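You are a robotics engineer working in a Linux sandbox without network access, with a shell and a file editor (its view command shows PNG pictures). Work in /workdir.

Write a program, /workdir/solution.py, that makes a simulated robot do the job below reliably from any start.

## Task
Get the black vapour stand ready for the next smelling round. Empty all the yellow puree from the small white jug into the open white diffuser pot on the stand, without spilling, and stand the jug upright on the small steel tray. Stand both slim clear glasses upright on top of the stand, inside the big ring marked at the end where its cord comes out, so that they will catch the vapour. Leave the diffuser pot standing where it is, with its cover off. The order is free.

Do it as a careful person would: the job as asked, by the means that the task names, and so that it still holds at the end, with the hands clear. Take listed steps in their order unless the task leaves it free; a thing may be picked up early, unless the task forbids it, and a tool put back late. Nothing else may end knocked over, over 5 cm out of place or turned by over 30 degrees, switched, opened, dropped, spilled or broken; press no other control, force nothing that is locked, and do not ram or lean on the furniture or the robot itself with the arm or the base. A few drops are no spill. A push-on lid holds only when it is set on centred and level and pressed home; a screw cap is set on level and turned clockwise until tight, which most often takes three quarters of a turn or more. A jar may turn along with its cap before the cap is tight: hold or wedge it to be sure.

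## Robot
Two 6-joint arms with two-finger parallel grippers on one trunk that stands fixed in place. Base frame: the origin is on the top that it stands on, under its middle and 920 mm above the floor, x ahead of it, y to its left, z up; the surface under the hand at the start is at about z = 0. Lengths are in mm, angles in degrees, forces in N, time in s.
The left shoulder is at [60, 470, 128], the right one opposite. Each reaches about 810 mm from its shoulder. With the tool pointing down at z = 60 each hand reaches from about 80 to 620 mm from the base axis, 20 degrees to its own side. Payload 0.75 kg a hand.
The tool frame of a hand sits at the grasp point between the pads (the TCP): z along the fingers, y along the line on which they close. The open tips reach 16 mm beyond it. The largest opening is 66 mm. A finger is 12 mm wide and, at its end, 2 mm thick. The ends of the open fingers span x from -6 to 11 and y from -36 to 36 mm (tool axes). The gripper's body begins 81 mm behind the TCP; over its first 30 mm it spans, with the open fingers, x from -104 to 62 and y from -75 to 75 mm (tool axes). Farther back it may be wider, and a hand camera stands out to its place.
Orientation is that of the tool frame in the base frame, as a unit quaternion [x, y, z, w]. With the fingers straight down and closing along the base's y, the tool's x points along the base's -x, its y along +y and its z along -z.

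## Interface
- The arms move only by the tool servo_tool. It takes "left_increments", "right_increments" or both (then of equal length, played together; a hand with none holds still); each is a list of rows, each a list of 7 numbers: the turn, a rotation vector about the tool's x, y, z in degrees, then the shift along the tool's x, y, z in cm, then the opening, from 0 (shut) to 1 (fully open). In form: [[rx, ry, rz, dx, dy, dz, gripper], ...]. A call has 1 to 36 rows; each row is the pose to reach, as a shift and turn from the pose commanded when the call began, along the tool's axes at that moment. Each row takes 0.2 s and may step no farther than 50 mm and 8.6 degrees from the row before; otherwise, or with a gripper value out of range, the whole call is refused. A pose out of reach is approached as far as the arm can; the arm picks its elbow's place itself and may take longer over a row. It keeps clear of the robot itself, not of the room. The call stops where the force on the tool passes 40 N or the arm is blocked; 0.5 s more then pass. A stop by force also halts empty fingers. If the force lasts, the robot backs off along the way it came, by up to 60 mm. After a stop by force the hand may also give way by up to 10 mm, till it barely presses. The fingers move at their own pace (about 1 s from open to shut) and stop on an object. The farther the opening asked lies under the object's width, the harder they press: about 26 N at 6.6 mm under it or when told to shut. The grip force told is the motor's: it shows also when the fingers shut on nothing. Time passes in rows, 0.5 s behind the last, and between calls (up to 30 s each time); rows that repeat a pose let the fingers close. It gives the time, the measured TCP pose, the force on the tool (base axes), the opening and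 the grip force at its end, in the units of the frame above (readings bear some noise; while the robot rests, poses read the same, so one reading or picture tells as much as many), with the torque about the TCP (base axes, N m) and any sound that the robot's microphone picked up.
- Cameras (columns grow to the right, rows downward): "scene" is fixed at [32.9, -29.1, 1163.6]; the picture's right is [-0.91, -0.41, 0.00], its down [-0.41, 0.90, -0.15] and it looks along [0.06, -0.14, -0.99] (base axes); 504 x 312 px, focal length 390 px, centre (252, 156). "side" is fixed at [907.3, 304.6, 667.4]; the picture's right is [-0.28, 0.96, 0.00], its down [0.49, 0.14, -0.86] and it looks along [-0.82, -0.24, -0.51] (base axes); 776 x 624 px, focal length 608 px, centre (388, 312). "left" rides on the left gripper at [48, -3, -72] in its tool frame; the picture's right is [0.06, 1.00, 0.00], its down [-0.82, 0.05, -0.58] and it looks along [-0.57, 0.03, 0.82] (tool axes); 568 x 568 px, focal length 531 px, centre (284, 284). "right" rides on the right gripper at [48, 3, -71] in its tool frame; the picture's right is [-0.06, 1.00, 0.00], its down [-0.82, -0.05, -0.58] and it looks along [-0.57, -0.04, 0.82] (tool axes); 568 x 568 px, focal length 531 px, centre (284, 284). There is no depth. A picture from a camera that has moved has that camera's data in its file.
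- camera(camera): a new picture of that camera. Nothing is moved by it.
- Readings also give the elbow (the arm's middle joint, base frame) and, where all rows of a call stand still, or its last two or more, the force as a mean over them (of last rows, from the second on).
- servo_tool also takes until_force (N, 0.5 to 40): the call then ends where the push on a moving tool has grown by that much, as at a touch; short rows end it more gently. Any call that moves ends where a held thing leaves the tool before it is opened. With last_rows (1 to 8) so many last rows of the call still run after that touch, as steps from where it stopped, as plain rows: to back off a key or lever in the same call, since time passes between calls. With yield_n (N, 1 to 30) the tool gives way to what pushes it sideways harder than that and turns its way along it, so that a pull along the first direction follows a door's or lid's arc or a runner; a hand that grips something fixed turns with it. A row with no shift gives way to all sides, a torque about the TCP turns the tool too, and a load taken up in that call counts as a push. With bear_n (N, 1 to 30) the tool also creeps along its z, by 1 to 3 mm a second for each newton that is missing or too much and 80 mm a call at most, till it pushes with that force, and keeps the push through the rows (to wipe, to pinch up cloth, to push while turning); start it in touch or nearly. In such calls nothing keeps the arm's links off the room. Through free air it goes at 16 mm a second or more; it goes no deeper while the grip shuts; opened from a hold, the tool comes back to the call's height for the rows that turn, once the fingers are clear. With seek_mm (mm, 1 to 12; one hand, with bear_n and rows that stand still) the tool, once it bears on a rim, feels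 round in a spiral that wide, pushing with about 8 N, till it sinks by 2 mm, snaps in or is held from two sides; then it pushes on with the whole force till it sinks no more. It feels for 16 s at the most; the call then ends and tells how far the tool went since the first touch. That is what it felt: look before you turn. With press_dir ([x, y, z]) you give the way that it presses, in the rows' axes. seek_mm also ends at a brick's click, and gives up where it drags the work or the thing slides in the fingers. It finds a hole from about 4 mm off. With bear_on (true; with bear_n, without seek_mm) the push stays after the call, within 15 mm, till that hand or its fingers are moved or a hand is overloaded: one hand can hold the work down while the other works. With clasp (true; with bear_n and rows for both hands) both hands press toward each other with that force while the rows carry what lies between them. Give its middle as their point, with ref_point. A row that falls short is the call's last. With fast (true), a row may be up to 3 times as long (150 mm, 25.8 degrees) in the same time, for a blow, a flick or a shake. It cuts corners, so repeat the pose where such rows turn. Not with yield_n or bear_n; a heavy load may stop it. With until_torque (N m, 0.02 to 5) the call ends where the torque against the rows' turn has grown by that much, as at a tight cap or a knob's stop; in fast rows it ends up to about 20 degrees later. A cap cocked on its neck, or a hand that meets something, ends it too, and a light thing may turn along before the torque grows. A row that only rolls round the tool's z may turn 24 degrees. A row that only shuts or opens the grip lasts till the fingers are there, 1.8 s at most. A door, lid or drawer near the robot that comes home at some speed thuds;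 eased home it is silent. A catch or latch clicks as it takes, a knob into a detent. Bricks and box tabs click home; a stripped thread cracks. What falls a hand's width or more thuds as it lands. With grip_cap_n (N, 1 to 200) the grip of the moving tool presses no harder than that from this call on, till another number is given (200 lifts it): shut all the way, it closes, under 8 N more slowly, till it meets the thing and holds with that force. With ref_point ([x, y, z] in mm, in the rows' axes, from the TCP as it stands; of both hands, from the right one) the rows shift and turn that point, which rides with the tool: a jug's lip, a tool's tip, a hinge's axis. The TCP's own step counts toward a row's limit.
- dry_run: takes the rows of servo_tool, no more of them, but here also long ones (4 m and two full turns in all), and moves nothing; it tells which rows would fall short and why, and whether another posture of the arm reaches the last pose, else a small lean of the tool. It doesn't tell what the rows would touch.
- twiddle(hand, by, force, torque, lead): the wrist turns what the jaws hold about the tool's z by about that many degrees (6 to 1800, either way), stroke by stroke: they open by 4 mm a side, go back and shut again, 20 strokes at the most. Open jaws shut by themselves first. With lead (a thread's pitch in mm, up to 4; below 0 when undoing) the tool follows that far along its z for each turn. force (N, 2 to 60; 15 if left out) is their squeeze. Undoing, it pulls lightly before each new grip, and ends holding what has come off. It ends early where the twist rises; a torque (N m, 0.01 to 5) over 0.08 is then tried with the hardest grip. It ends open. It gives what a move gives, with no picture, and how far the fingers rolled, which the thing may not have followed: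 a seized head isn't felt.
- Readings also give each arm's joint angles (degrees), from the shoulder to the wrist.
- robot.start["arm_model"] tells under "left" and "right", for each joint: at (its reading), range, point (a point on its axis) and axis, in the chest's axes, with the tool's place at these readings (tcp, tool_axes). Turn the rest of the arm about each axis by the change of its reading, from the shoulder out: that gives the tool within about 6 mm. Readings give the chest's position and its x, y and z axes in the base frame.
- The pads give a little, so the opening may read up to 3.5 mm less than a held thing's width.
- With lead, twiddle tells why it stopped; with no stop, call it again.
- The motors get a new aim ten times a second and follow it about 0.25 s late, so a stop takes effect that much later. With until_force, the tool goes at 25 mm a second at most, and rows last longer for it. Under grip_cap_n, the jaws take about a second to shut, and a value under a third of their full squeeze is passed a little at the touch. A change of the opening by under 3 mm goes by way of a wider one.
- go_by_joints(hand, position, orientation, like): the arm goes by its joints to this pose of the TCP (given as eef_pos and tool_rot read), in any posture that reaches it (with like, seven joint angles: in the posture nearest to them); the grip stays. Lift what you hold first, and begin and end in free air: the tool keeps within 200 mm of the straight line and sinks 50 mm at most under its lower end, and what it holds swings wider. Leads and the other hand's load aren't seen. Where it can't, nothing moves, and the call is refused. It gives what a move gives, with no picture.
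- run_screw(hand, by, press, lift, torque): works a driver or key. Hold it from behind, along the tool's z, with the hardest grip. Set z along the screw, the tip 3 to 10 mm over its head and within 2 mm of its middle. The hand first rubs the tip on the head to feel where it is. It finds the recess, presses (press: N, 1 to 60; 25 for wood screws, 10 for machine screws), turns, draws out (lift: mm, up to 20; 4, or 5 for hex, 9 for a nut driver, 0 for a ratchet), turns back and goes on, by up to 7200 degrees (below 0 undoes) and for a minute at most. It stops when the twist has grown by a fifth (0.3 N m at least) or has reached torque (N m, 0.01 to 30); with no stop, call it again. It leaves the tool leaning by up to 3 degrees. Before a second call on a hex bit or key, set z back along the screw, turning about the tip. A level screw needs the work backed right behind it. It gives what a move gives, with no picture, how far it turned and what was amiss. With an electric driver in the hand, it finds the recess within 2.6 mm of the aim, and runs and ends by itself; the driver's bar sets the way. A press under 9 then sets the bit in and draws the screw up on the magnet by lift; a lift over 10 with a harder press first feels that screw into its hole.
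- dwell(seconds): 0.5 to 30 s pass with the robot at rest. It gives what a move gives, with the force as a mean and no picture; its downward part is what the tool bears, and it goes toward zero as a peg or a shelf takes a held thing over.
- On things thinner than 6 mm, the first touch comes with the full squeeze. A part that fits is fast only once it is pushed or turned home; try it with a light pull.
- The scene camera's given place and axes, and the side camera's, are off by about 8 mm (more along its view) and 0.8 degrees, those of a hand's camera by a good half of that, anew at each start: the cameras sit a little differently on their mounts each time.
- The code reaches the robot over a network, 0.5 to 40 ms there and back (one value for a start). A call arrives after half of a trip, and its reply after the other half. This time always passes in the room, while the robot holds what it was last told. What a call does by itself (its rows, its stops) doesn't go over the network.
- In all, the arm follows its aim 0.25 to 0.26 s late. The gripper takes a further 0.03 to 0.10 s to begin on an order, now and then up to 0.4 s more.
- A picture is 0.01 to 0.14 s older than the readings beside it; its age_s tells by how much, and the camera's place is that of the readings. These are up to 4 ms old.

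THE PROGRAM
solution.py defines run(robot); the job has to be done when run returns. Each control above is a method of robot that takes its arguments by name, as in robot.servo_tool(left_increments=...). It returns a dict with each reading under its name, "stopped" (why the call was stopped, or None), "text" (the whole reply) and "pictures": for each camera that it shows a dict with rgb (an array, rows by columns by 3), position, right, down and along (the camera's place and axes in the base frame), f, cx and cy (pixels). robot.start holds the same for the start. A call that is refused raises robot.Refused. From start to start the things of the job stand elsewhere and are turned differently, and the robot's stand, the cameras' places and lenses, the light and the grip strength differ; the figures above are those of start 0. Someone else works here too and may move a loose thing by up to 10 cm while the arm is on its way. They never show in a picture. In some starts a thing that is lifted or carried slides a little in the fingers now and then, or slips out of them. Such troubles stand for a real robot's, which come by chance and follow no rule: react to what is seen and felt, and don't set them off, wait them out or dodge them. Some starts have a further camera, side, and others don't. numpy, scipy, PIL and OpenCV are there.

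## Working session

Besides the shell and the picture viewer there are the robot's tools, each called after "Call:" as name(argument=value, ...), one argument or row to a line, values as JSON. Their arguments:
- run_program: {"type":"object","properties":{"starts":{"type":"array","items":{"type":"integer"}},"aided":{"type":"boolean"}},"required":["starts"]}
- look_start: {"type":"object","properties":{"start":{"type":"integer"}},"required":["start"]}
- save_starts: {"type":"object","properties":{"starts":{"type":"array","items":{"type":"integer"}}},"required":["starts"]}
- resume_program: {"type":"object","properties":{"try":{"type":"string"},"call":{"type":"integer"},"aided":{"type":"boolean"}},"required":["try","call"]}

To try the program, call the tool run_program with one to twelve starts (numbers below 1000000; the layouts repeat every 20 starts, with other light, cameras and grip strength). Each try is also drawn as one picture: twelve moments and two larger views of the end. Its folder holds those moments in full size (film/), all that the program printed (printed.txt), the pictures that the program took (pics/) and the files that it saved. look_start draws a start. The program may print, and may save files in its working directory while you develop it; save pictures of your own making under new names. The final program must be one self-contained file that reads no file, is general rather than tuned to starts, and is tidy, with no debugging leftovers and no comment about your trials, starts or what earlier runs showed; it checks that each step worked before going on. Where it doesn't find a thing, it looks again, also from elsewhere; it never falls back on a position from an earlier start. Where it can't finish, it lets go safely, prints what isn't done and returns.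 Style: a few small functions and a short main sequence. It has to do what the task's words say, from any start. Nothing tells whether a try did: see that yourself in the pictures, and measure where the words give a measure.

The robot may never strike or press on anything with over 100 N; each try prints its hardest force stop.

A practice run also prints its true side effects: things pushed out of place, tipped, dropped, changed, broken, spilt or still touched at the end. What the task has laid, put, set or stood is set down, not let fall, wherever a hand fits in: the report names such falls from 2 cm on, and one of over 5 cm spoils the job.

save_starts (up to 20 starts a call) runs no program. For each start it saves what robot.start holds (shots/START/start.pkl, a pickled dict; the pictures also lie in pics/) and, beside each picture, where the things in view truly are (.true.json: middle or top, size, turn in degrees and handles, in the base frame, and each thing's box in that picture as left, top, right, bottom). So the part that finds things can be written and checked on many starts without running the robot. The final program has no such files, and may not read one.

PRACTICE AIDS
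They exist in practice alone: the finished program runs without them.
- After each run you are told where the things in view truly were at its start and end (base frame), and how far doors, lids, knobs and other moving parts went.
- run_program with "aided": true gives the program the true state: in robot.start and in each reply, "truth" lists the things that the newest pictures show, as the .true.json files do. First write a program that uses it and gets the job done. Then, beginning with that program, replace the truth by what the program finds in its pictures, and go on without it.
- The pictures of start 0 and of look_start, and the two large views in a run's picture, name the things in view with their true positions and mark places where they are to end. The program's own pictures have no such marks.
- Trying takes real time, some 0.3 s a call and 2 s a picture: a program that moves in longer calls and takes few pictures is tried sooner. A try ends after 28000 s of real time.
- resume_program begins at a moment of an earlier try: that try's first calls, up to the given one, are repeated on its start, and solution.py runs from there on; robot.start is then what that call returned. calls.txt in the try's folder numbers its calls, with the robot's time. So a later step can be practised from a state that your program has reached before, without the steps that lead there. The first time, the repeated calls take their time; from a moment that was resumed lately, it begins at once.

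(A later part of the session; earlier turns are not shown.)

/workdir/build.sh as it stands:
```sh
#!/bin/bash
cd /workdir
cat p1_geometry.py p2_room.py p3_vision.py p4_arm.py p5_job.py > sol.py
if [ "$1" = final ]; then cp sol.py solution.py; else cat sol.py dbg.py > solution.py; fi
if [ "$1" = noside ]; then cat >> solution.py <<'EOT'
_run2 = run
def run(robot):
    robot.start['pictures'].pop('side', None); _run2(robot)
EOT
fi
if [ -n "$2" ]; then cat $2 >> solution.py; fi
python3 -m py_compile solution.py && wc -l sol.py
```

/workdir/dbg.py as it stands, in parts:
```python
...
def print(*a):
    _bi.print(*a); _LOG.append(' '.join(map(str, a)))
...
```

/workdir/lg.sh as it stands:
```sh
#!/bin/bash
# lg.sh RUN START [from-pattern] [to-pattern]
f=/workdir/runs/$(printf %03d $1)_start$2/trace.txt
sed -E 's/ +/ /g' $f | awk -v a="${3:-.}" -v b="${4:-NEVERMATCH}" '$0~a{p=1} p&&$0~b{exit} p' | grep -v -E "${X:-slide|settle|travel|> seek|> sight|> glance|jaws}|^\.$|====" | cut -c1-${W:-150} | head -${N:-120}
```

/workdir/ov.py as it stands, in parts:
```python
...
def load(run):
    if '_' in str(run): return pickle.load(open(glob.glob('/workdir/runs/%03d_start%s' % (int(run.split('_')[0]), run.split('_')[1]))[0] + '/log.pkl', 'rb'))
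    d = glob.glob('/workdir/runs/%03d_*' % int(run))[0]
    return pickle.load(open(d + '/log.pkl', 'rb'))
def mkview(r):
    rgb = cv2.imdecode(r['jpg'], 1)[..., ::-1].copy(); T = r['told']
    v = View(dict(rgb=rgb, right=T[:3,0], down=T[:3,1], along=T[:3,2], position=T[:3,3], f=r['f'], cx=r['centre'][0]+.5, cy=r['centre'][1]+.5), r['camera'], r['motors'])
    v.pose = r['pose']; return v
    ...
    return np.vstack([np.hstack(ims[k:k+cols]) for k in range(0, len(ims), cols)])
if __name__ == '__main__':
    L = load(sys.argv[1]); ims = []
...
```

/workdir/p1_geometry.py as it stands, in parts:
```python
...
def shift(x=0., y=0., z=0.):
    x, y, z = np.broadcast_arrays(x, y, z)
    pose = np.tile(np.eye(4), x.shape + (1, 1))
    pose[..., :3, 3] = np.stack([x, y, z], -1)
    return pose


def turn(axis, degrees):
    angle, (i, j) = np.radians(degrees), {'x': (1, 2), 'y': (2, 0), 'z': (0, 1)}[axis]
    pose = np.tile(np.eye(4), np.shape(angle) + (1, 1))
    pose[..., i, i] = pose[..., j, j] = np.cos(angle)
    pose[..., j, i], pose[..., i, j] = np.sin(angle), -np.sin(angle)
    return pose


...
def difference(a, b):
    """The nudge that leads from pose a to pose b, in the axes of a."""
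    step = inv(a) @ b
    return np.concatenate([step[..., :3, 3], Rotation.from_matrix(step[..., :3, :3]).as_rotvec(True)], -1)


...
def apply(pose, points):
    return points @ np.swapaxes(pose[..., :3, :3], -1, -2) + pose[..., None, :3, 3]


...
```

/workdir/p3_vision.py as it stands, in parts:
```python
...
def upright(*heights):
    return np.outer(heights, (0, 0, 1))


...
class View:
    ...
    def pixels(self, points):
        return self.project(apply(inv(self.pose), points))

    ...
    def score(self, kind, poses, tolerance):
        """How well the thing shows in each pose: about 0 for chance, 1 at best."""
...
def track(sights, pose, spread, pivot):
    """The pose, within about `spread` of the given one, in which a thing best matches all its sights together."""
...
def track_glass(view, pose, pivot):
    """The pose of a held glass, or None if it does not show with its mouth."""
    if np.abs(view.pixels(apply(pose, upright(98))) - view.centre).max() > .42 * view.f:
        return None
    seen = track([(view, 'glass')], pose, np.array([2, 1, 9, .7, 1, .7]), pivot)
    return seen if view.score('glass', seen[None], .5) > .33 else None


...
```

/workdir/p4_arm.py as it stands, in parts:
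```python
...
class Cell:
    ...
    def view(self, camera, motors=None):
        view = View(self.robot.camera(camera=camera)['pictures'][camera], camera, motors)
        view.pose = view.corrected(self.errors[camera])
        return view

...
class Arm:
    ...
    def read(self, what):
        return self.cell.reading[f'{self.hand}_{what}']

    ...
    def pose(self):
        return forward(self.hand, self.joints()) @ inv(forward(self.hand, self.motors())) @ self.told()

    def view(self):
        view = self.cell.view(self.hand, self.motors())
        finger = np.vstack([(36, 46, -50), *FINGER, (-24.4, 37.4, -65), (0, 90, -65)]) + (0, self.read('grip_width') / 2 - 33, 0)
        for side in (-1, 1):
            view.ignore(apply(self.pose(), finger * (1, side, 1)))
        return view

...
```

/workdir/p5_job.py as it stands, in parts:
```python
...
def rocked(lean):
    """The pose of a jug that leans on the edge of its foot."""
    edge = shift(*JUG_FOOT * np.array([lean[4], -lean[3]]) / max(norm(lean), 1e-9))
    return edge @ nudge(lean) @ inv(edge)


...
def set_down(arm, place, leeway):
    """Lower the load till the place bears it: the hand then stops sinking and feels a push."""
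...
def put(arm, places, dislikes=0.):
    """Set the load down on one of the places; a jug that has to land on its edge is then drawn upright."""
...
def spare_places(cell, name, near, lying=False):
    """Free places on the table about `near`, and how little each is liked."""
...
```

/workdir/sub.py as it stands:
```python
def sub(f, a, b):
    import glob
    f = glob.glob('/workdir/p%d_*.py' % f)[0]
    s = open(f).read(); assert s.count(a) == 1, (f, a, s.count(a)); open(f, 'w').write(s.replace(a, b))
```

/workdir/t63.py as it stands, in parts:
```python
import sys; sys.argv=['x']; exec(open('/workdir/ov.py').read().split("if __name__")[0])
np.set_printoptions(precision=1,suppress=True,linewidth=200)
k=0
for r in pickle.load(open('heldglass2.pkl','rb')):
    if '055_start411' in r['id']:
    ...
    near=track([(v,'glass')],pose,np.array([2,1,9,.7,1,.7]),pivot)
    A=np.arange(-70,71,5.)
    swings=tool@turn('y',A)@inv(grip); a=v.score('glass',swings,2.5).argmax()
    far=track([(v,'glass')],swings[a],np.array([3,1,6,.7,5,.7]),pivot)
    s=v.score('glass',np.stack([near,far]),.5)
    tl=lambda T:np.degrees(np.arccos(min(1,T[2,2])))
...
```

```bash
cd /workdir && python3 - <<'EOF'
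s=open('t63.py').read()
a=s.index("    A=np.arange"); b=s.index("    s=v.score")
s=s[:a]+"""    if inpic>.42: continue
    fars=np.array([track([(v,'glass')],pose@pivot@turn('y',a)@inv(pivot),np.array([4,1.5,7,1,12,1]),pivot) for a in (-40,40)])
    far=fars[v.score('glass',fars,.5).argmax()]
"""+s[b:]
s=s.replace("    tl=","    if s[0]>.42 and s[1]<s[0]+.05: continue\n    tl=").replace("k%6","k%3")
open('t64.py','w').write(s)
EOF
python3 t64.py | sed -E 's/_start/_/; s/ +/ /g'
```

```text
015_12:82 z74 p 90 in 0.20 near 0.39 far 0.45 swing 19 | tilt was 1 near 1 far 19 true None
015_14:54 z72 p 90 in 0.12 near 0.47 far 0.60 swing 19 | tilt was 1 near 0 far 20 true None
015_14:59 z73 p 90 in 0.10 near 0.49 far 0.57 swing 17 | tilt was 1 near 1 far 17 true None
015_8:56 z73 p 90 in 0.14 near 0.47 far 0.57 swing 14 | tilt was 1 near 2 far 13 true None
015_8:61 z72 p 90 in 0.16 near 0.39 far 0.56 swing 29 | tilt was 2 near 2 far 30 true None
015_9:61 z74 p 75 in 0.18 near 0.40 far 0.44 swing 18 | tilt was 1 near 1 far 19 true None
016_12:51 z73 p 90 in 0.18 near 0.45 far 0.50 swing 19 | tilt was 1 near 1 far 18 true None
016_12:56 z73 p 90 in 0.19 near 0.40 far 0.42 swing 21 | tilt was 1 near 1 far 21 true None
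016_15:51 z74 p 90 in 0.06 near 0.49 far 0.55 swing 17 | tilt was 1 near 1 far 17 true None
016_16:54 z72 p 90 in 0.23 near 0.60 far 0.73 swing 15 | tilt was 1 near 2 far 14 true None
016_19:59 z71 p 90 in 0.18 near 0.49 far 0.61 swing 9 | tilt was 1 near 2 far 8 true None
017_45:45 z72 p 90 in 0.10 near 0.48 far 0.56 swing 17 | tilt was 1 near 1 far 16 true None
017_47:67 z72 p 90 in 0.18 near 0.51 far 0.63 swing 21 | tilt was 2 near 2 far 19 true None
017_47:68 z82 p 90 in 0.10 near 0.51 far 0.59 swing 19 | tilt was 1 near 1 far 18 true None
017_50:47 z69 p 89 in 0.25 near 0.42 far 0.50 swing 15 | tilt was 1 near 1 far 15 true None
017_50:52 z73 p 90 in 0.19 near 0.48 far 0.62 swing 12 | tilt was 1 near 2 far 11 true None
017_53:45 z72 p 90 in 0.21 near 0.49 far 0.56 swing 12 | tilt was 2 near 2 far 13 true None
017_56:40 z73 p 90 in 0.11 near 0.46 far 0.54 swing 18 | tilt was 1 near 1 far 18 true None
041_1:66 z73 p 90 in 0.18 near 0.51 far 0.59 swing 15 | tilt was 1 near 1 far 14 true None
041_1:71 z74 p 75 in 0.23 near 0.47 far 0.56 swing 10 | tilt was 1 near 1 far 9 true None
041_14:65 z73 p 90 in 0.12 near 0.54 far 0.65 swing 47 | tilt was 1 near 1 far 47 true None
041_14:66 z92 p 89 in 0.09 near 0.56 far 0.61 swing 49 | tilt was 3 near 2 far 47 true None
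041_5:64 z72 p 90 in 0.20 near 0.47 far 0.55 swing 11 | tilt was 1 near 1 far 10 true None
047_126:71 z72 p 90 in 0.15 near 0.49 far 0.59 swing 13 | tilt was 1 near 1 far 14 true None
047_126:77 z73 p 90 in 0.18 near 0.49 far 0.57 swing 13 | tilt was 1 near 1 far 13 true None
047_212:61 z72 p 90 in 0.35 near 0.35 far 0.47 swing 11 | tilt was 1 near 2 far 11 true None
047_216:69 z73 p 90 in 0.14 near 0.39 far 0.56 swing 32 | tilt was 1 near 1 far 33 true None
047_216:74 z71 p 90 in 0.17 near 0.48 far 0.58 swing 12 | tilt was 1 near 2 far 11 true None
047_37:56 z71 p 90 in 0.18 near 0.44 far 0.49 swing 13 | tilt was 3 near 3 far 13 true None
052_303:75 z71 p 90 in 0.19 near 0.48 far 0.56 swing 11 | tilt was 1 near 1 far 10 true None
052_303:82 z73 p 90 in 0.18 near 0.48 far 0.54 swing 18 | tilt was 0 near 1 far 17 true None
052_303:83 z88 p 89 in 0.05 near 0.47 far 0.59 swing 60 | tilt was 1 near 1 far 59 true None
052_312:84 z74 p 90 in 0.18 near 0.42 far 0.56 swing 13 | tilt was 1 near 1 far 13 true None
052_312:91 z73 p 90 in 0.19 near 0.48 far 0.55 swing 21 | tilt was 1 near 2 far 20 true None
053_406:44 z73 p 40 in 0.38 near 0.38 far 0.52 swing 30 | tilt was 2 near 2 far 29 true 1
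053_406:59 z73 p 90 in 0.12 near 0.46 far 0.60 swing 31 | tilt was 1 near 1 far 32 true 1
054_403:60 z46 p -0 in 0.30 near 0.36 far 0.32 swing 27 | tilt was 1 near 1 far 26 true 1
054_410:48 z73 p 90 in 0.12 near 0.52 far 0.61 swing 11 | tilt was 1 near 1 far 11 true 1
054_413:32 z65 p 24 in 0.39 near 0.28 far 0.34 swing 39 | tilt was 93 near 91 far 53 true 91
054_414:57 z61 p 12 in 0.42 near 0.41 far 0.46 swing 25 | tilt was 1 near 1 far 26 true 2
055_409:56 z30 p -0 in 0.34 near 0.34 far 0.34 swing 19 | tilt was 1 near 1 far 20 true 2
055_411:42 z87 p 40 in 0.10 near 0.32 far 0.66 swing 47 | tilt was 1 near 1 far 46 true 47
055_411:45 z87 p 40 in 0.10 near 0.20 far 0.62 swing 56 | tilt was 3 near 2 far 54 true 55
055_411:48 z87 p 40 in 0.10 near 0.21 far 0.62 swing 58 | tilt was 3 near 2 far 55 true 56
055_411:51 z87 p 40 in 0.10 near 0.22 far 0.61 swing 56 | tilt was 3 near 2 far 53 true 54
055_411:54 z87 p 40 in 0.10 near 0.17 far 0.61 swing 56 | tilt was 1 near 1 far 55 true 56
055_411:57 z87 p 40 in 0.11 near 0.20 far 0.61 swing 57 | tilt was 1 near 0 far 56 true 57
055_411:60 z87 p 40 in 0.10 near 0.20 far 0.62 swing 56 | tilt was 3 near 2 far 54 true 56
055_411:63 z87 p 40 in 0.10 near 0.21 far 0.63 swing 58 | tilt was 3 near 2 far 55 true 56
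055_411:66 z87 p 40 in 0.10 near 0.21 far 0.63 swing 56 | tilt was 3 near 3 far 54 true 55
055_414:45 z14 p-15 in 0.33 near 0.41 far 0.42 swing 3 | tilt was 93 near 93 far 90 true 92
055_414:46 z 6 p-14 in 0.37 near 0.38 far 0.41 swing 1 | tilt was 92 near 93 far 94 true 92
055_414:54 z74 p 40 in 0.12 near 0.61 far 0.70 swing 18 | tilt was 2 near 2 far 16 true 2
```

```bash
cd /workdir && cat > e2.py <<'EOF'
from sub import sub
sub(3, '''    """The pose of a held glass, or None if it does not show with its mouth."""
    if np.abs(view.pixels(apply(pose, upright(98))) - view.centre).max() > .42 * view.f:
        return None
    seen = track([(view, 'glass')], pose, np.array([2, 1, 9, .7, 1, .7]), pivot)
    return seen if view.score('glass', seen[None], .5) > .33 else None
''', '''    """The pose of a held glass, slid or swung far about the pivot, or None if its mouth does not show close by."""
    mouth = apply(inv(view.pose) @ pose, upright(98))[0]
    if not np.abs(mouth[:2]).max() / .42 < mouth[2] < 100:
        return None
    seen = np.array([track([(view, 'glass')], pose @ pivot @ turn('y', swing) @ inv(pivot), np.array(spread), pivot)
                     for swing, spread in ((0, (2, 1, 9, .7, 1, .7)), *product((-40, 40), [(4, 1.5, 7, 1, 12, 1)]))])
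    marks = view.score('glass', seen, .5) - (0, .24, .24)
    return seen[marks.argmax()] if marks.max() > .33 else None
''')
sub(5, '''def put(arm, places, dislikes=0.):''', '''def put(arm, places, dislikes=0., leeway=16.):''')
sub(5, "set_down(arm, place @ rocked(lean), 16 + norm(lean))", "set_down(arm, place @ rocked(lean), leeway + norm(lean))")
sub(5, "spare_places(cell, arm.held, was))))", "spare_places(cell, arm.held, was))), leeway=70.)")
sub(5, '''    for _ in range(25):
        error = arm.error(tool)''', '''    for _ in range(21 + int(leeway / 4)):
        error = arm.error(tool)''')
EOF
python3 e2.py && ./build.sh debug emul3.py && cat > t65.py <<'EOF'
import sys,time; sys.argv=['x']; exec(open('/workdir/ov.py').read().split("if __name__")[0])
out=[]
for r in pickle.load(open('heldglass2.pkl','rb')):
    v=mkview(r); name,grip,tool=r['held'][0]; v.ignore_fingers(tool,r.get('width') or 33)
    pose=tool@inv(grip); pivot=shift(*grip[:3,3]); t=time.time(); s=track_glass(v,pose,pivot)
    d=None if s is None else difference(pose@pivot,s@pivot)
    if d is None or np.abs(d).max()>5: out.append('%s z%.0f %s'%(r['id'].replace('start',''),grip[2,3],'None' if d is None else 'dz%.0f sw%.0f'%(d[2],d[4])))
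print('; '.join(out), time.time()-t)
EOF
python3 t65.py
```

```text
1381 sol.py
015_11:59 z74 dz-20 sw0; 017_47:67 z72 dz-9 sw1; 017_47:76 z77 dz-12 sw-1; 041_14:65 z73 dz-19 sw-0; 052_303:82 z73 dz-15 sw1; 053_406:43 z61 None; 054_403:35 z15 None; 054_403:60 z46 None; 054_411:53 z61 None; 054_413:30 z46 None; 054_413:32 z65 None; 054_413:55 z31 None; 054_413:56 z55 None; 054_414:32 z61 None; 054_414:56 z30 None; 055_403:37 z45 None; 055_409:33 z45 None; 055_409:56 z30 None; 055_411:42 z87 dz-9 sw-47; 055_411:43 z87 dz-9 sw-52; 055_411:44 z87 dz-10 sw-56; 055_411:45 z87 dz-10 sw-56; 055_411:46 z87 dz-10 sw-56; 055_411:47 z87 dz-10 sw-55; 055_411:48 z87 dz-10 sw-58; 055_411:49 z87 dz-10 sw-53; 055_411:50 z87 dz-11 sw-54; 055_411:51 z87 dz-10 sw-56; 055_411:52 z87 dz-11 sw-52; 055_411:53 z87 dz-10 sw-54; 055_411:54 z87 dz-11 sw-56; 055_411:55 z87 dz-11 sw-56; 055_411:56 z87 dz-11 sw-58; 055_411:57 z87 dz-12 sw-57; 055_411:58 z87 dz-11 sw-57; 055_411:59 z87 dz-11 sw-57; 055_411:60 z87 dz-11 sw-56; 055_411:61 z87 dz-11 sw-58; 055_411:62 z87 dz-11 sw-58; 055_411:63 z87 dz-11 sw-58; 055_411:64 z87 dz-11 sw-55; 055_411:65 z87 dz-11 sw-47; 055_411:66 z87 dz-12 sw-56; 055_411:67 z87 dz-12 sw-58; 055_411:68 z87 dz-12 sw-57; 055_412:51 z29 None; 055_413:46 z45 None; 055_414:32 z61 None; 055_414:45 z14 None; 055_414:46 z6 None; 055_414:47 z-2 None 0.9826345443725586
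```

```bash
cd /workdir && ./build.sh debug
```

```text
1381 sol.py
```

Call:
run_program(
  starts=[315,319,8,126,405,17],
  aided=true,
)

```text
start 315: the program ran to its end; ended at 284 s after 270 calls; force stops 0; side effects: none; picture: runs/056_start315/film.png
truly, at the start (base frame, mm): milk jug middle [3.0, -153.0, 50.0], turned -62.0 degrees; mist diffuser middle [345.0, 43.0, 114.0], turned -177.0 degrees; catch tray top [256.0, -237.0, 4.0], turned -87.0 degrees; aroma glass middle [143.0, 108.0, 49.0], turned 22.0 degrees; second vapour ring top [296.0, 23.0, 75.0], turned -90.0 degrees; aroma glass middle [91.0, 226.0, 49.0], turned -127.0 degrees; black photo camera middle [275.0, -568.0, 56.0], turned -165.0 degrees; diffuser cover middle [480.0, 330.0, 52.0], turned -90.0 degrees; pencil middle [280.0, 625.0, 4.0], turned -2.0 degrees; first mist switch middle [187.0, 230.0, 30.0], turned to -0.0 degrees (shut 0.0, open 50.0); grinder catch tray middle [256.0, -237.0, 7.0], turned -87.0 degrees; black tasting cup middle [585.0, 506.0, 50.0], turned -90.0 degrees; black vapour stand cord middle [456.0, -486.0, -48.0]; pear juice test tube middle [592.0, 387.0, 54.0], turned -92.0 degrees; pear juice test tube middle [607.0, -496.0, 54.0], turned -91.0 degrees; water test tube middle [607.0, -524.0, 54.0], turned -91.0 degrees
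truly, at the end (base frame, mm): milk jug middle [248.0, -250.0, 54.0], turned -120.0 degrees; mist diffuser middle [345.0, 43.0, 114.0], turned -177.0 degrees; catch tray top [256.0, -237.0, 4.0], turned -87.0 degrees; aroma glass middle [264.0, 61.0, 124.0], turned 37.0 degrees; second vapour ring top [296.0, 23.0, 75.0], turned -90.0 degrees; aroma glass middle [253.0, 2.0, 124.0], turned -155.0 degrees; black photo camera middle [275.0, -568.0, 56.0], turned -165.0 degrees; diffuser cover middle [480.0, 330.0, 52.0], turned -90.0 degrees; pencil middle [280.0, 625.0, 4.0], turned -2.0 degrees; black tasting cup middle [585.0, 506.0, 50.0], turned -90.0 degrees; first mist switch middle [187.0, 230.0, 30.0], turned to -0.0 degrees (shut 0.0, open 50.0); grinder catch tray middle [256.0, -237.0, 7.0], turned -87.0 degrees; pear juice test tube middle [592.0, 387.0, 54.0], turned -92.0 degrees; black vapour stand cord middle [456.0, -486.0, -48.0]; water test tube middle [591.0, 359.0, 54.0], turned -92.0 degrees; pear juice test tube middle [607.0, -496.0, 54.0], turned -91.0 degrees
truly, parts that move: first mist switch turns from 0 (shut) to 50 (open) degrees: -0 at the start, -0 to -0 on the way, -0 at the end; second mist switch turns from 0 (shut) to 50 (open) degrees: -0 at the start, -0 to -0 on the way, -0 at the end
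All done.

start 319: the program ran to its end; ended at 288 s after 263 calls; force stops 0; side effects: none; picture: runs/056_start319/film.png
truly, at the start (base frame, mm): milk jug middle [109.0, -228.0, 50.0], turned 89.0 degrees; mist diffuser middle [283.0, 101.0, 114.0], turned 143.0 degrees; catch tray top [253.0, -260.0, 4.0], turned -26.0 degrees; aroma glass middle [97.0, -33.0, 49.0], turned -160.0 degrees; second vapour ring top [296.0, 23.0, 75.0], turned -90.0 degrees; aroma glass middle [85.0, 55.0, 49.0], turned -50.0 degrees; black photo camera middle [275.0, -568.0, 56.0], turned -165.0 degrees; diffuser cover middle [480.0, 330.0, 52.0], turned -90.0 degrees; pencil middle [280.0, 625.0, 4.0], turned -2.0 degrees; grinder catch tray middle [253.0, -260.0, 7.0], turned -26.0 degrees; black tasting cup middle [585.0, 506.0, 50.0], turned -90.0 degrees; pear juice test tube middle [592.0, 387.0, 54.0], turned -92.0 degrees; black vapour stand cord middle [456.0, -486.0, -48.0]; water test tube middle [591.0, 359.0, 54.0], turned -92.0 degrees; pear juice test tube middle [607.0, -496.0, 54.0], turned -91.0 degrees; water test tube middle [607.0, -524.0, 54.0], turned -91.0 degrees
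truly, at the end (base frame, mm): milk jug middle [244.0, -245.0, 54.0], turned 111.0 degrees; mist diffuser middle [283.0, 101.0, 114.0], turned 143.0 degrees; catch tray top [253.0, -260.0, 4.0], turned -26.0 degrees; aroma glass middle [272.0, -41.0, 124.0], turned -171.0 degrees; second vapour ring top [296.0, 23.0, 75.0], turned -90.0 degrees; aroma glass middle [240.0, 39.0, 124.0], turned -38.0 degrees; black photo camera middle [275.0, -568.0, 56.0], turned -165.0 degrees; diffuser cover middle [480.0, 330.0, 52.0], turned -90.0 degrees; pencil middle [280.0, 625.0, 4.0], turned -2.0 degrees; grinder catch tray middle [253.0, -260.0, 7.0], turned -26.0 degrees; black vapour stand cord middle [456.0, -486.0, -48.0]; pear juice test tube middle [607.0, -496.0, 54.0], turned -91.0 degrees; water test tube middle [607.0, -524.0, 54.0], turned -91.0 degrees; water test tube middle [606.0, -551.0, 54.0], turned -91.0 degrees; cherry juice test tube middle [630.0, -497.0, 54.0], turned -91.0 degrees; lime syrup test tube middle [629.0, -524.0, 54.0], turned -91.0 degrees
truly, parts that move: second mist switch turns from 0 (shut) to 50 (open) degrees: -0 at the start, -0 to -0 on the way, -0 at the end; first mist switch turns from 0 (shut) to 50 (open) degrees: -0 at the start, -0 to -0 on the way, -0 at the end
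All done.

start 8: the program ran to its end; ended at 322 s after 298 calls; force stops 0; side effects: none; picture: runs/056_start8/film.png
truly, at the start (base frame, mm): milk jug middle [86.0, -180.0, 50.0], turned -135.0 degrees; mist diffuser middle [263.0, 169.0, 114.0], turned -152.0 degrees; catch tray top [259.0, -122.0, 4.0], turned -112.0 degrees; aroma glass middle [69.0, 106.0, 49.0], turned -176.0 degrees; second vapour ring top [296.0, 123.0, 75.0], turned -90.0 degrees; aroma glass middle [-3.0, 246.0, 49.0], turned 146.0 degrees; black photo camera middle [275.0, -468.0, 56.0], turned -165.0 degrees; diffuser cover middle [480.0, 430.0, 52.0], turned -90.0 degrees; black vapour stand middle [296.0, 230.0, 43.0], turned -90.0 degrees; water test tube middle [591.0, 459.0, 54.0], turned -92.0 degrees; pear juice test tube middle [592.0, 487.0, 54.0], turned -92.0 degrees; water test tube middle [590.0, 432.0, 54.0], turned -92.0 degrees; water test tube middle [606.0, -451.0, 54.0], turned -91.0 degrees; water test tube middle [607.0, -424.0, 54.0], turned -91.0 degrees; pencil middle [280.0, 725.0, 4.0], turned -2.0 degrees; black vapour stand cord middle [456.0, -386.0, -48.0]
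truly, at the end (base frame, mm): milk jug middle [256.0, -111.0, 54.0], turned 110.0 degrees; mist diffuser middle [263.0, 169.0, 114.0], turned -152.0 degrees; catch tray top [259.0, -122.0, 4.0], turned -112.0 degrees; aroma glass middle [338.0, 100.0, 124.0], turned -106.0 degrees; second vapour ring top [296.0, 123.0, 75.0], turned -90.0 degrees; aroma glass middle [265.0, 85.0, 124.0], turned 157.0 degrees; black photo camera middle [275.0, -468.0, 56.0], turned -165.0 degrees; diffuser cover middle [480.0, 430.0, 52.0], turned -90.0 degrees; black vapour stand middle [296.0, 230.0, 43.0], turned -90.0 degrees; water test tube middle [591.0, 459.0, 54.0], turned -92.0 degrees; water test tube middle [590.0, 432.0, 54.0], turned -92.0 degrees; pear juice test tube middle [592.0, 487.0, 54.0], turned -92.0 degrees; water test tube middle [606.0, -451.0, 54.0], turned -91.0 degrees; water test tube middle [607.0, -424.0, 54.0], turned -91.0 degrees; black vapour stand cord middle [456.0, -386.0, -48.0]; pear juice test tube middle [607.0, -396.0, 54.0], turned -91.0 degrees
truly, parts that move: second mist switch turns from 0 (shut) to 50 (open) degrees: -0 at the start, -0 to -0 on the way, -0 at the end; first mist switch turns from 0 (shut) to 50 (open) degrees: -0 at the start, -0 to -0 on the way, -0 at the end
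All done.

start 126: the program ran to its end; ended at 411 s after 377 calls; force stops 0; side effects: none; picture: runs/056_start126/film.png
truly, at the start (base frame, mm): milk jug middle [135.0, -265.0, 50.0], turned -97.0 degrees; mist diffuser middle [295.0, -41.0, 114.0], turned 112.0 degrees; catch tray top [260.0, -260.0, 4.0], turned -90.0 degrees; aroma glass middle [149.0, -74.0, 49.0], turned 101.0 degrees; second vapour ring top [296.0, -27.0, 75.0], turned -90.0 degrees; aroma glass middle [133.0, 128.0, 49.0], turned -111.0 degrees; pencil middle [280.0, 575.0, 4.0], turned -2.0 degrees; diffuser cover middle [480.0, 280.0, 52.0], turned -90.0 degrees; grinder catch tray middle [260.0, -260.0, 7.0], turned -90.0 degrees; black tasting cup middle [585.0, 456.0, 50.0], turned -90.0 degrees; judge 3 score sheet middle [321.0, 725.0, 3.0]; judge 3 clipboard middle [330.0, 725.0, 7.0], turned -89.0 degrees; pear juice test tube middle [592.0, 337.0, 54.0], turned -92.0 degrees; water test tube middle [591.0, 309.0, 54.0], turned -92.0 degrees; cherry juice test tube middle [615.0, 336.0, 54.0], turned -92.0 degrees; water test tube middle [589.0, 653.0, 54.0], turned -88.0 degrees
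truly, at the end (base frame, mm): milk jug middle [260.0, -247.0, 54.0], turned 106.0 degrees; mist diffuser middle [295.0, -41.0, 114.0], turned 112.0 degrees; catch tray top [260.0, -260.0, 4.0], turned -90.0 degrees; aroma glass middle [224.0, -19.0, 124.0], turned 113.0 degrees; second vapour ring top [296.0, -27.0, 75.0], turned -90.0 degrees; aroma glass middle [274.0, 35.0, 124.0], turned -140.0 degrees; black photo camera middle [275.0, -618.0, 56.0], turned -165.0 degrees; pencil middle [280.0, 575.0, 4.0], turned -2.0 degrees; diffuser cover middle [480.0, 280.0, 52.0], turned -90.0 degrees; grinder catch tray middle [260.0, -260.0, 7.0], turned -90.0 degrees; black tasting cup middle [585.0, 456.0, 50.0], turned -90.0 degrees; judge 3 score sheet middle [321.0, 725.0, 3.0]; judge 3 clipboard middle [330.0, 725.0, 7.0], turned -89.0 degrees; pear juice test tube middle [592.0, 337.0, 54.0], turned -92.0 degrees; black vapour stand cord middle [456.0, -536.0, -48.0]; pear juice test tube middle [607.0, -546.0, 54.0], turned -91.0 degrees
truly, parts that move: second mist switch turns from 0 (shut) to 50 (open) degrees: -0 at the start, -0 to -0 on the way, -0 at the end; first mist switch turns from 0 (shut) to 50 (open) degrees: -0 at the start, -0 to -0 on the way, -0 at the end
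find the things: the pictures of the pot and the jug do not agree
All done.

start 405: the program ran to its end; ended at 307 s after 281 calls; force stops 0; side effects: none; picture: runs/056_start405/film.png
truly, at the start (base frame, mm): milk jug middle [95.0, -235.0, 50.0], turned 134.0 degrees; mist diffuser middle [302.0, 153.0, 114.0], turned 146.0 degrees; catch tray top [261.0, -219.0, 4.0], turned 177.0 degrees; aroma glass middle [103.0, 28.0, 49.0], turned -72.0 degrees; second vapour ring top [296.0, 73.0, 75.0], turned -90.0 degrees; aroma glass middle [31.0, 112.0, 49.0], turned 115.0 degrees; black photo camera middle [275.0, -518.0, 56.0], turned -165.0 degrees; diffuser cover middle [480.0, 380.0, 52.0], turned -90.0 degrees; pencil middle [280.0, 675.0, 4.0], turned -2.0 degrees; pear juice test tube middle [592.0, 437.0, 54.0], turned -92.0 degrees; water test tube middle [591.0, 409.0, 54.0], turned -92.0 degrees; black vapour stand middle [296.0, 180.0, 43.0], turned -90.0 degrees; water test tube middle [590.0, 382.0, 54.0], turned -92.0 degrees; black vapour stand cord middle [456.0, -436.0, -48.0]; water test tube middle [607.0, -474.0, 54.0], turned -91.0 degrees; grinder catch tray middle [261.0, -219.0, 7.0], turned 177.0 degrees
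truly, at the end (base frame, mm): milk jug middle [255.0, -211.0, 54.0], turned 129.0 degrees; mist diffuser middle [302.0, 153.0, 114.0], turned 146.0 degrees; catch tray top [261.0, -219.0, 4.0], turned 177.0 degrees; aroma glass middle [323.0, 79.0, 124.0], turned -84.0 degrees; second vapour ring top [296.0, 73.0, 75.0], turned -90.0 degrees; aroma glass middle [248.0, 66.0, 124.0], turned 118.0 degrees; black photo camera middle [275.0, -518.0, 56.0], turned -165.0 degrees; diffuser cover middle [480.0, 380.0, 52.0], turned -90.0 degrees; pear juice test tube middle [592.0, 437.0, 54.0], turned -92.0 degrees; water test tube middle [591.0, 409.0, 54.0], turned -92.0 degrees; water test tube middle [590.0, 382.0, 54.0], turned -92.0 degrees; black vapour stand cord middle [456.0, -436.0, -48.0]; black tasting cup middle [585.0, 556.0, 50.0], turned -90.0 degrees; black vapour stand middle [296.0, 180.0, 43.0], turned -90.0 degrees; water test tube middle [607.0, -474.0, 54.0], turned -91.0 degrees; water test tube middle [606.0, -501.0, 54.0], turned -91.0 degrees
truly, parts that move: second mist switch turns from 0 (shut) to 50 (open) degrees: -0 at the start, -0 to -0 on the way, -0 at the end; first mist switch turns from 0 (shut) to 50 (open) degrees: -0 at the start, -0 to -0 on the way, -0 at the end
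All done.

start 17: the program ran to its end; ended at 332 s after 296 calls; force stops 0; side effects: none; picture: runs/056_start17/film.png
truly, at the start (base frame, mm): milk jug middle [111.0, -137.0, 50.0], turned -159.0 degrees; mist diffuser middle [328.0, 116.0, 114.0], turned -159.0 degrees; catch tray top [268.0, -73.0, 4.0], turned 1.0 degrees; aroma glass middle [80.0, 62.0, 49.0], turned 130.0 degrees; second vapour ring top [296.0, 123.0, 75.0], turned -90.0 degrees; aroma glass middle [118.0, 255.0, 49.0], turned 80.0 degrees; black photo camera middle [275.0, -468.0, 56.0], turned -165.0 degrees; diffuser cover middle [480.0, 430.0, 52.0], turned -90.0 degrees; black vapour stand middle [296.0, 230.0, 43.0], turned -90.0 degrees; water test tube middle [591.0, 459.0, 54.0], turned -92.0 degrees; pear juice test tube middle [592.0, 487.0, 54.0], turned -92.0 degrees; water test tube middle [590.0, 432.0, 54.0], turned -92.0 degrees; water test tube middle [606.0, -451.0, 54.0], turned -91.0 degrees; pencil middle [280.0, 725.0, 4.0], turned -2.0 degrees; water test tube middle [607.0, -424.0, 54.0], turned -91.0 degrees; black vapour stand cord middle [456.0, -386.0, -48.0]
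truly, at the end (base frame, mm): milk jug middle [255.0, -63.0, 54.0], turned 141.0 degrees; mist diffuser middle [328.0, 116.0, 114.0], turned -159.0 degrees; aroma glass middle [248.0, 128.0, 124.0], turned 141.0 degrees; aroma glass middle [298.0, 186.0, 124.0], turned -126.0 degrees; black photo camera middle [275.0, -468.0, 56.0], turned -165.0 degrees; diffuser cover middle [480.0, 430.0, 52.0], turned -90.0 degrees; black vapour stand middle [296.0, 230.0, 43.0], turned -90.0 degrees; water test tube middle [591.0, 459.0, 54.0], turned -92.0 degrees; water test tube middle [590.0, 432.0, 54.0], turned -92.0 degrees; pear juice test tube middle [592.0, 487.0, 54.0], turned -92.0 degrees; water test tube middle [606.0, -451.0, 54.0], turned -91.0 degrees; water test tube middle [607.0, -424.0, 54.0], turned -91.0 degrees; black vapour stand cord middle [456.0, -386.0, -48.0]; pear juice test tube middle [607.0, -396.0, 54.0], turned -91.0 degrees; lime syrup test tube middle [614.0, 458.0, 54.0], turned -92.0 degrees; pencil middle [280.0, 725.0, 4.0], turned -2.0 degrees
truly, parts that move: second mist switch turns from 0 (shut) to 50 (open) degrees: -0 at the start, -0 to -0 on the way, -0 at the end; first mist switch turns from 0 (shut) to 50 (open) degrees: -0 at the start, -0 to -0 on the way, -0 at the end
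All done.
```

```bash
cd /workdir; for s in 315 319 8 126 405 17; do echo "$s: $(sed -E 's/ +/ /g' runs/056_start$s/trace.txt | grep -E 'glance|is_full' | awk '{ if ($4==">") printf "%s:", $6; else printf "%s ", $5}')"; done; W=230 N=40 X='slide|settle|> seek|jaws' ./lg.sh 56 126 . 'find tray'
```

```text
315: tray:there True jug:there pot:there tray:there tray:there False pot:there pot:there tray:there False 
319: tray:there True jug:there pot:there tray:there tray:there False pot:there pot:there tray:there False 
8: tray:there True jug:hidden jug:there pot:there pot:there tray:there tray:there False pot:there pot:there tray:there False 
126: tray:there True jug:there jug:there pot:there tray:there tray:there False pot:there pot:there tray:there False 
405: tray:there True jug:there pot:there pot:there tray:there tray:there False pot:there pot:there tray:there False 
17: tray:there True jug:there jug:there pot:there tray:there tray:there False pot:there pot:there tray:there False 
 0 0 #0 > take_bearings 
 0 2 #1 TRUTH milk jug (135.0, -265.0, 50.0) -97.0 0
 0 2 #1 TRUTH mist diffuser (295.0, -41.0, 114.0) 112.0 0
 0 2 #1 TRUTH catch tray (260.0, -260.0, 4.0) -90.0 None
 0 2 #1 TRUTH aroma glass (149.0, -74.0, 49.0) 101.0 0
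 0 2 #1 TRUTH aroma glass (133.0, 128.0, 49.0) -111.0 0
 0 2 #1 search [scene@0] pot arr61529 4 0 -> [[0.69 (286.4 -39.7 75.0 y0 t0.0)] [0.38 (120.1 -224.0 75.0 y0 t0.0)] [0.32 (609.8 -47.4 75.0 y0 t0.0)]]
 0 7 #1 search [scene@0] stand arr2253 -> [[0.41 (285.7 80.0 0.0 y-89 t0.0)] [0.15 (259.1 79.6 0.0 y-86 t0.0)] [0.12 (381.0 -70.3 0.0 y-27 t0.0)]]
 0 18 #3 search [scene@1 side@2] jug arr11263 -> [[0.20 (142.3 -234.0 0.0 y81 t0.0)] [0.12 (203.8 -261.7 0.0 y30 t0.0)] [0.10 (164.3 -224.1 0.0 y61 t0.0)]]
 7 25 #4 go_along travel right 2 [ 0. -19. 91. 0. 109. 0.] at [ 305. -469.3 319.7]
 13 40 #9 go_along travel left 6 [ 80. 28.8 40.9 -14. 103.4 60.9] at [194.2 -15. 265.8]
 15 47 #12 go_along travel left 2 [ 60.1 -4.1 96.9 8.7 58.3 -17.6] at [255.3 77.5 230.5]
 20 62 #17 go_along travel left 2 [ 71.4 21.4 50.5 -13. 81. -154.7] at [275.5 -26.7 297. ]
 30 91 #26 go_along travel left 2 [ 60. 22.2 49.2 14.6 82.3 151.5] at [286.5 -23.1 297.3]
 34 102 #30 go_along travel left 2 [ 93.4 32.3 54.8 -17.2 68.1 36.3] at [ 81. -125.1 186.5]
 37 114 #34 go_along travel left 3 [ 64.8 34.9 44. 24.4 83.5 -54.2] at [229.6 -81.6 215.5]
 42 127 #39 go_along travel left 5 [ 0. -19. 91. 0. 109. 0.] at [306.6 467.8 319.2]
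 47 140 #44 go_along travel right 5 [ 75.8 19.6 53.2 -29.3 97.9 -110.8] at [269.9 -41.9 297.8]
 56 160 #52 go_along travel right 2 [ 54.1 6.3 72.4 17.5 76.9 143.9] at [289.4 -52.4 287.9]
 63 179 #59 go_along travel right 2 [ 45.1 14.4 63.7 14.6 97.7 -72.4] at [ 333.4 -122.9 267.1]
 66 189 #63 go_along travel right 2 [ 76. -15. 108.1 -17. 61.6 35.8] at [ 199.4 -125.7 233.9]
 69 197 #66 go_along travel right 2 [ 74.1 -16.1 103.6 -7.9 105.3 -32.1] at [ 148.6 -254.8 243.4]
 71 206 #69 go_along travel right 2 [ 38.4 -69.4 144.9 17.6 80.1 -35.9] at [ 111.2 -355.4 192.1]
 71 215 #70 ! take_bearings the pictures of the pot and the jug do not agree
find the things: the pictures of the pot and the jug do not agree
 71 215 #70 > take_bearings 
 71 229 #71 search [scene@15] pot arr61529 4 0 -> [[0.70 (286.5 -39.7 75.0 y0 t0.0)] [0.39 (120.1 -224.0 75.0 y0 t0.0)] [0.33 (609.8 -47.4 75.0 y0 t0.0)]]
 71 232 #71 search [scene@15] stand arr2253 -> [[0.40 (285.7 80.0 0.0 y-89 t0.0)] [0.15 (259.1 79.6 0.0 y-86 t0.0)] [0.12 (375.6 -82.2 0.0 y-35 t0.0)]]
 71 240 #73 search [scene@16 side@17] jug arr11264 -> [[0.32 (130.5 -246.3 0.0 y83 t0.0)] [0.19 (142.2 -234.3 0.0 y82 t0.0)] [0.09 (196.3 -254.8 0.0 y20 t0.0)]]
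 86 246 #75 go_along travel right 2 [ 0. -19. 91. 0. 109. 0.] at [ 299.3 -468.1 319.7]
 93 256 #81 go_along travel left 5 [ 71.4 21.4 50.5 -13. 81. -154.7] at [274.7 -25.2 296.4]
 102 278 #90 go_along travel left 2 [ 60. 22.2 49.2 14.6 82.3 151.5] at [286.1 -23.3 296.9]
 106 289 #94 go_along travel left 2 [ 80. 28.8 40.8 -14. 103.5 60.9] at [193.6 -15. 265.7]
 110 301 #99 go_along travel left 2 [ 36.8 20.3 57.9 30. 96.8 -78.3] at [377.7 108.3 256.9]
 115 315 #104 go_along travel left 4 [88.6 29.4 59.6 -7.6 61.9 15.4] at [ 99.2 -125.6 186.4]
 117 323 #107 go_along travel left 2 [ 66.5 37.2 40. 23.8 84.4 -51.9] at [217.8 -94.7 214.2]
 123 338 #113 go_along travel left 6 [ 0. -19. 91. 0. 109. 0.] at [306.9 468.9 319.1]
 128 350 #117 go_along travel right 4 [ 75.7 19.6 53.2 -29.3 97.9 -110.8] at [268.9 -41.4 298.1]
 135 368 #124 go_along travel right 2 [ 51. 10.9 66. 24. 84.8 127.7] at [294.1 -52. 287.8]
 137 375 #127 go_along travel right 2 [ 84.2 -7.5 100.7 -25.6 70.2 59.5] at [178.7 -98.8 232.2]
```

```bash
cd /workdir && for i in p1_geometry p2_room p3_vision p4_arm p5_job; do cp $i.py old/${i}_v16b.py; done; ./build.sh debug emul3.py
```

```text
1381 sol.py
```

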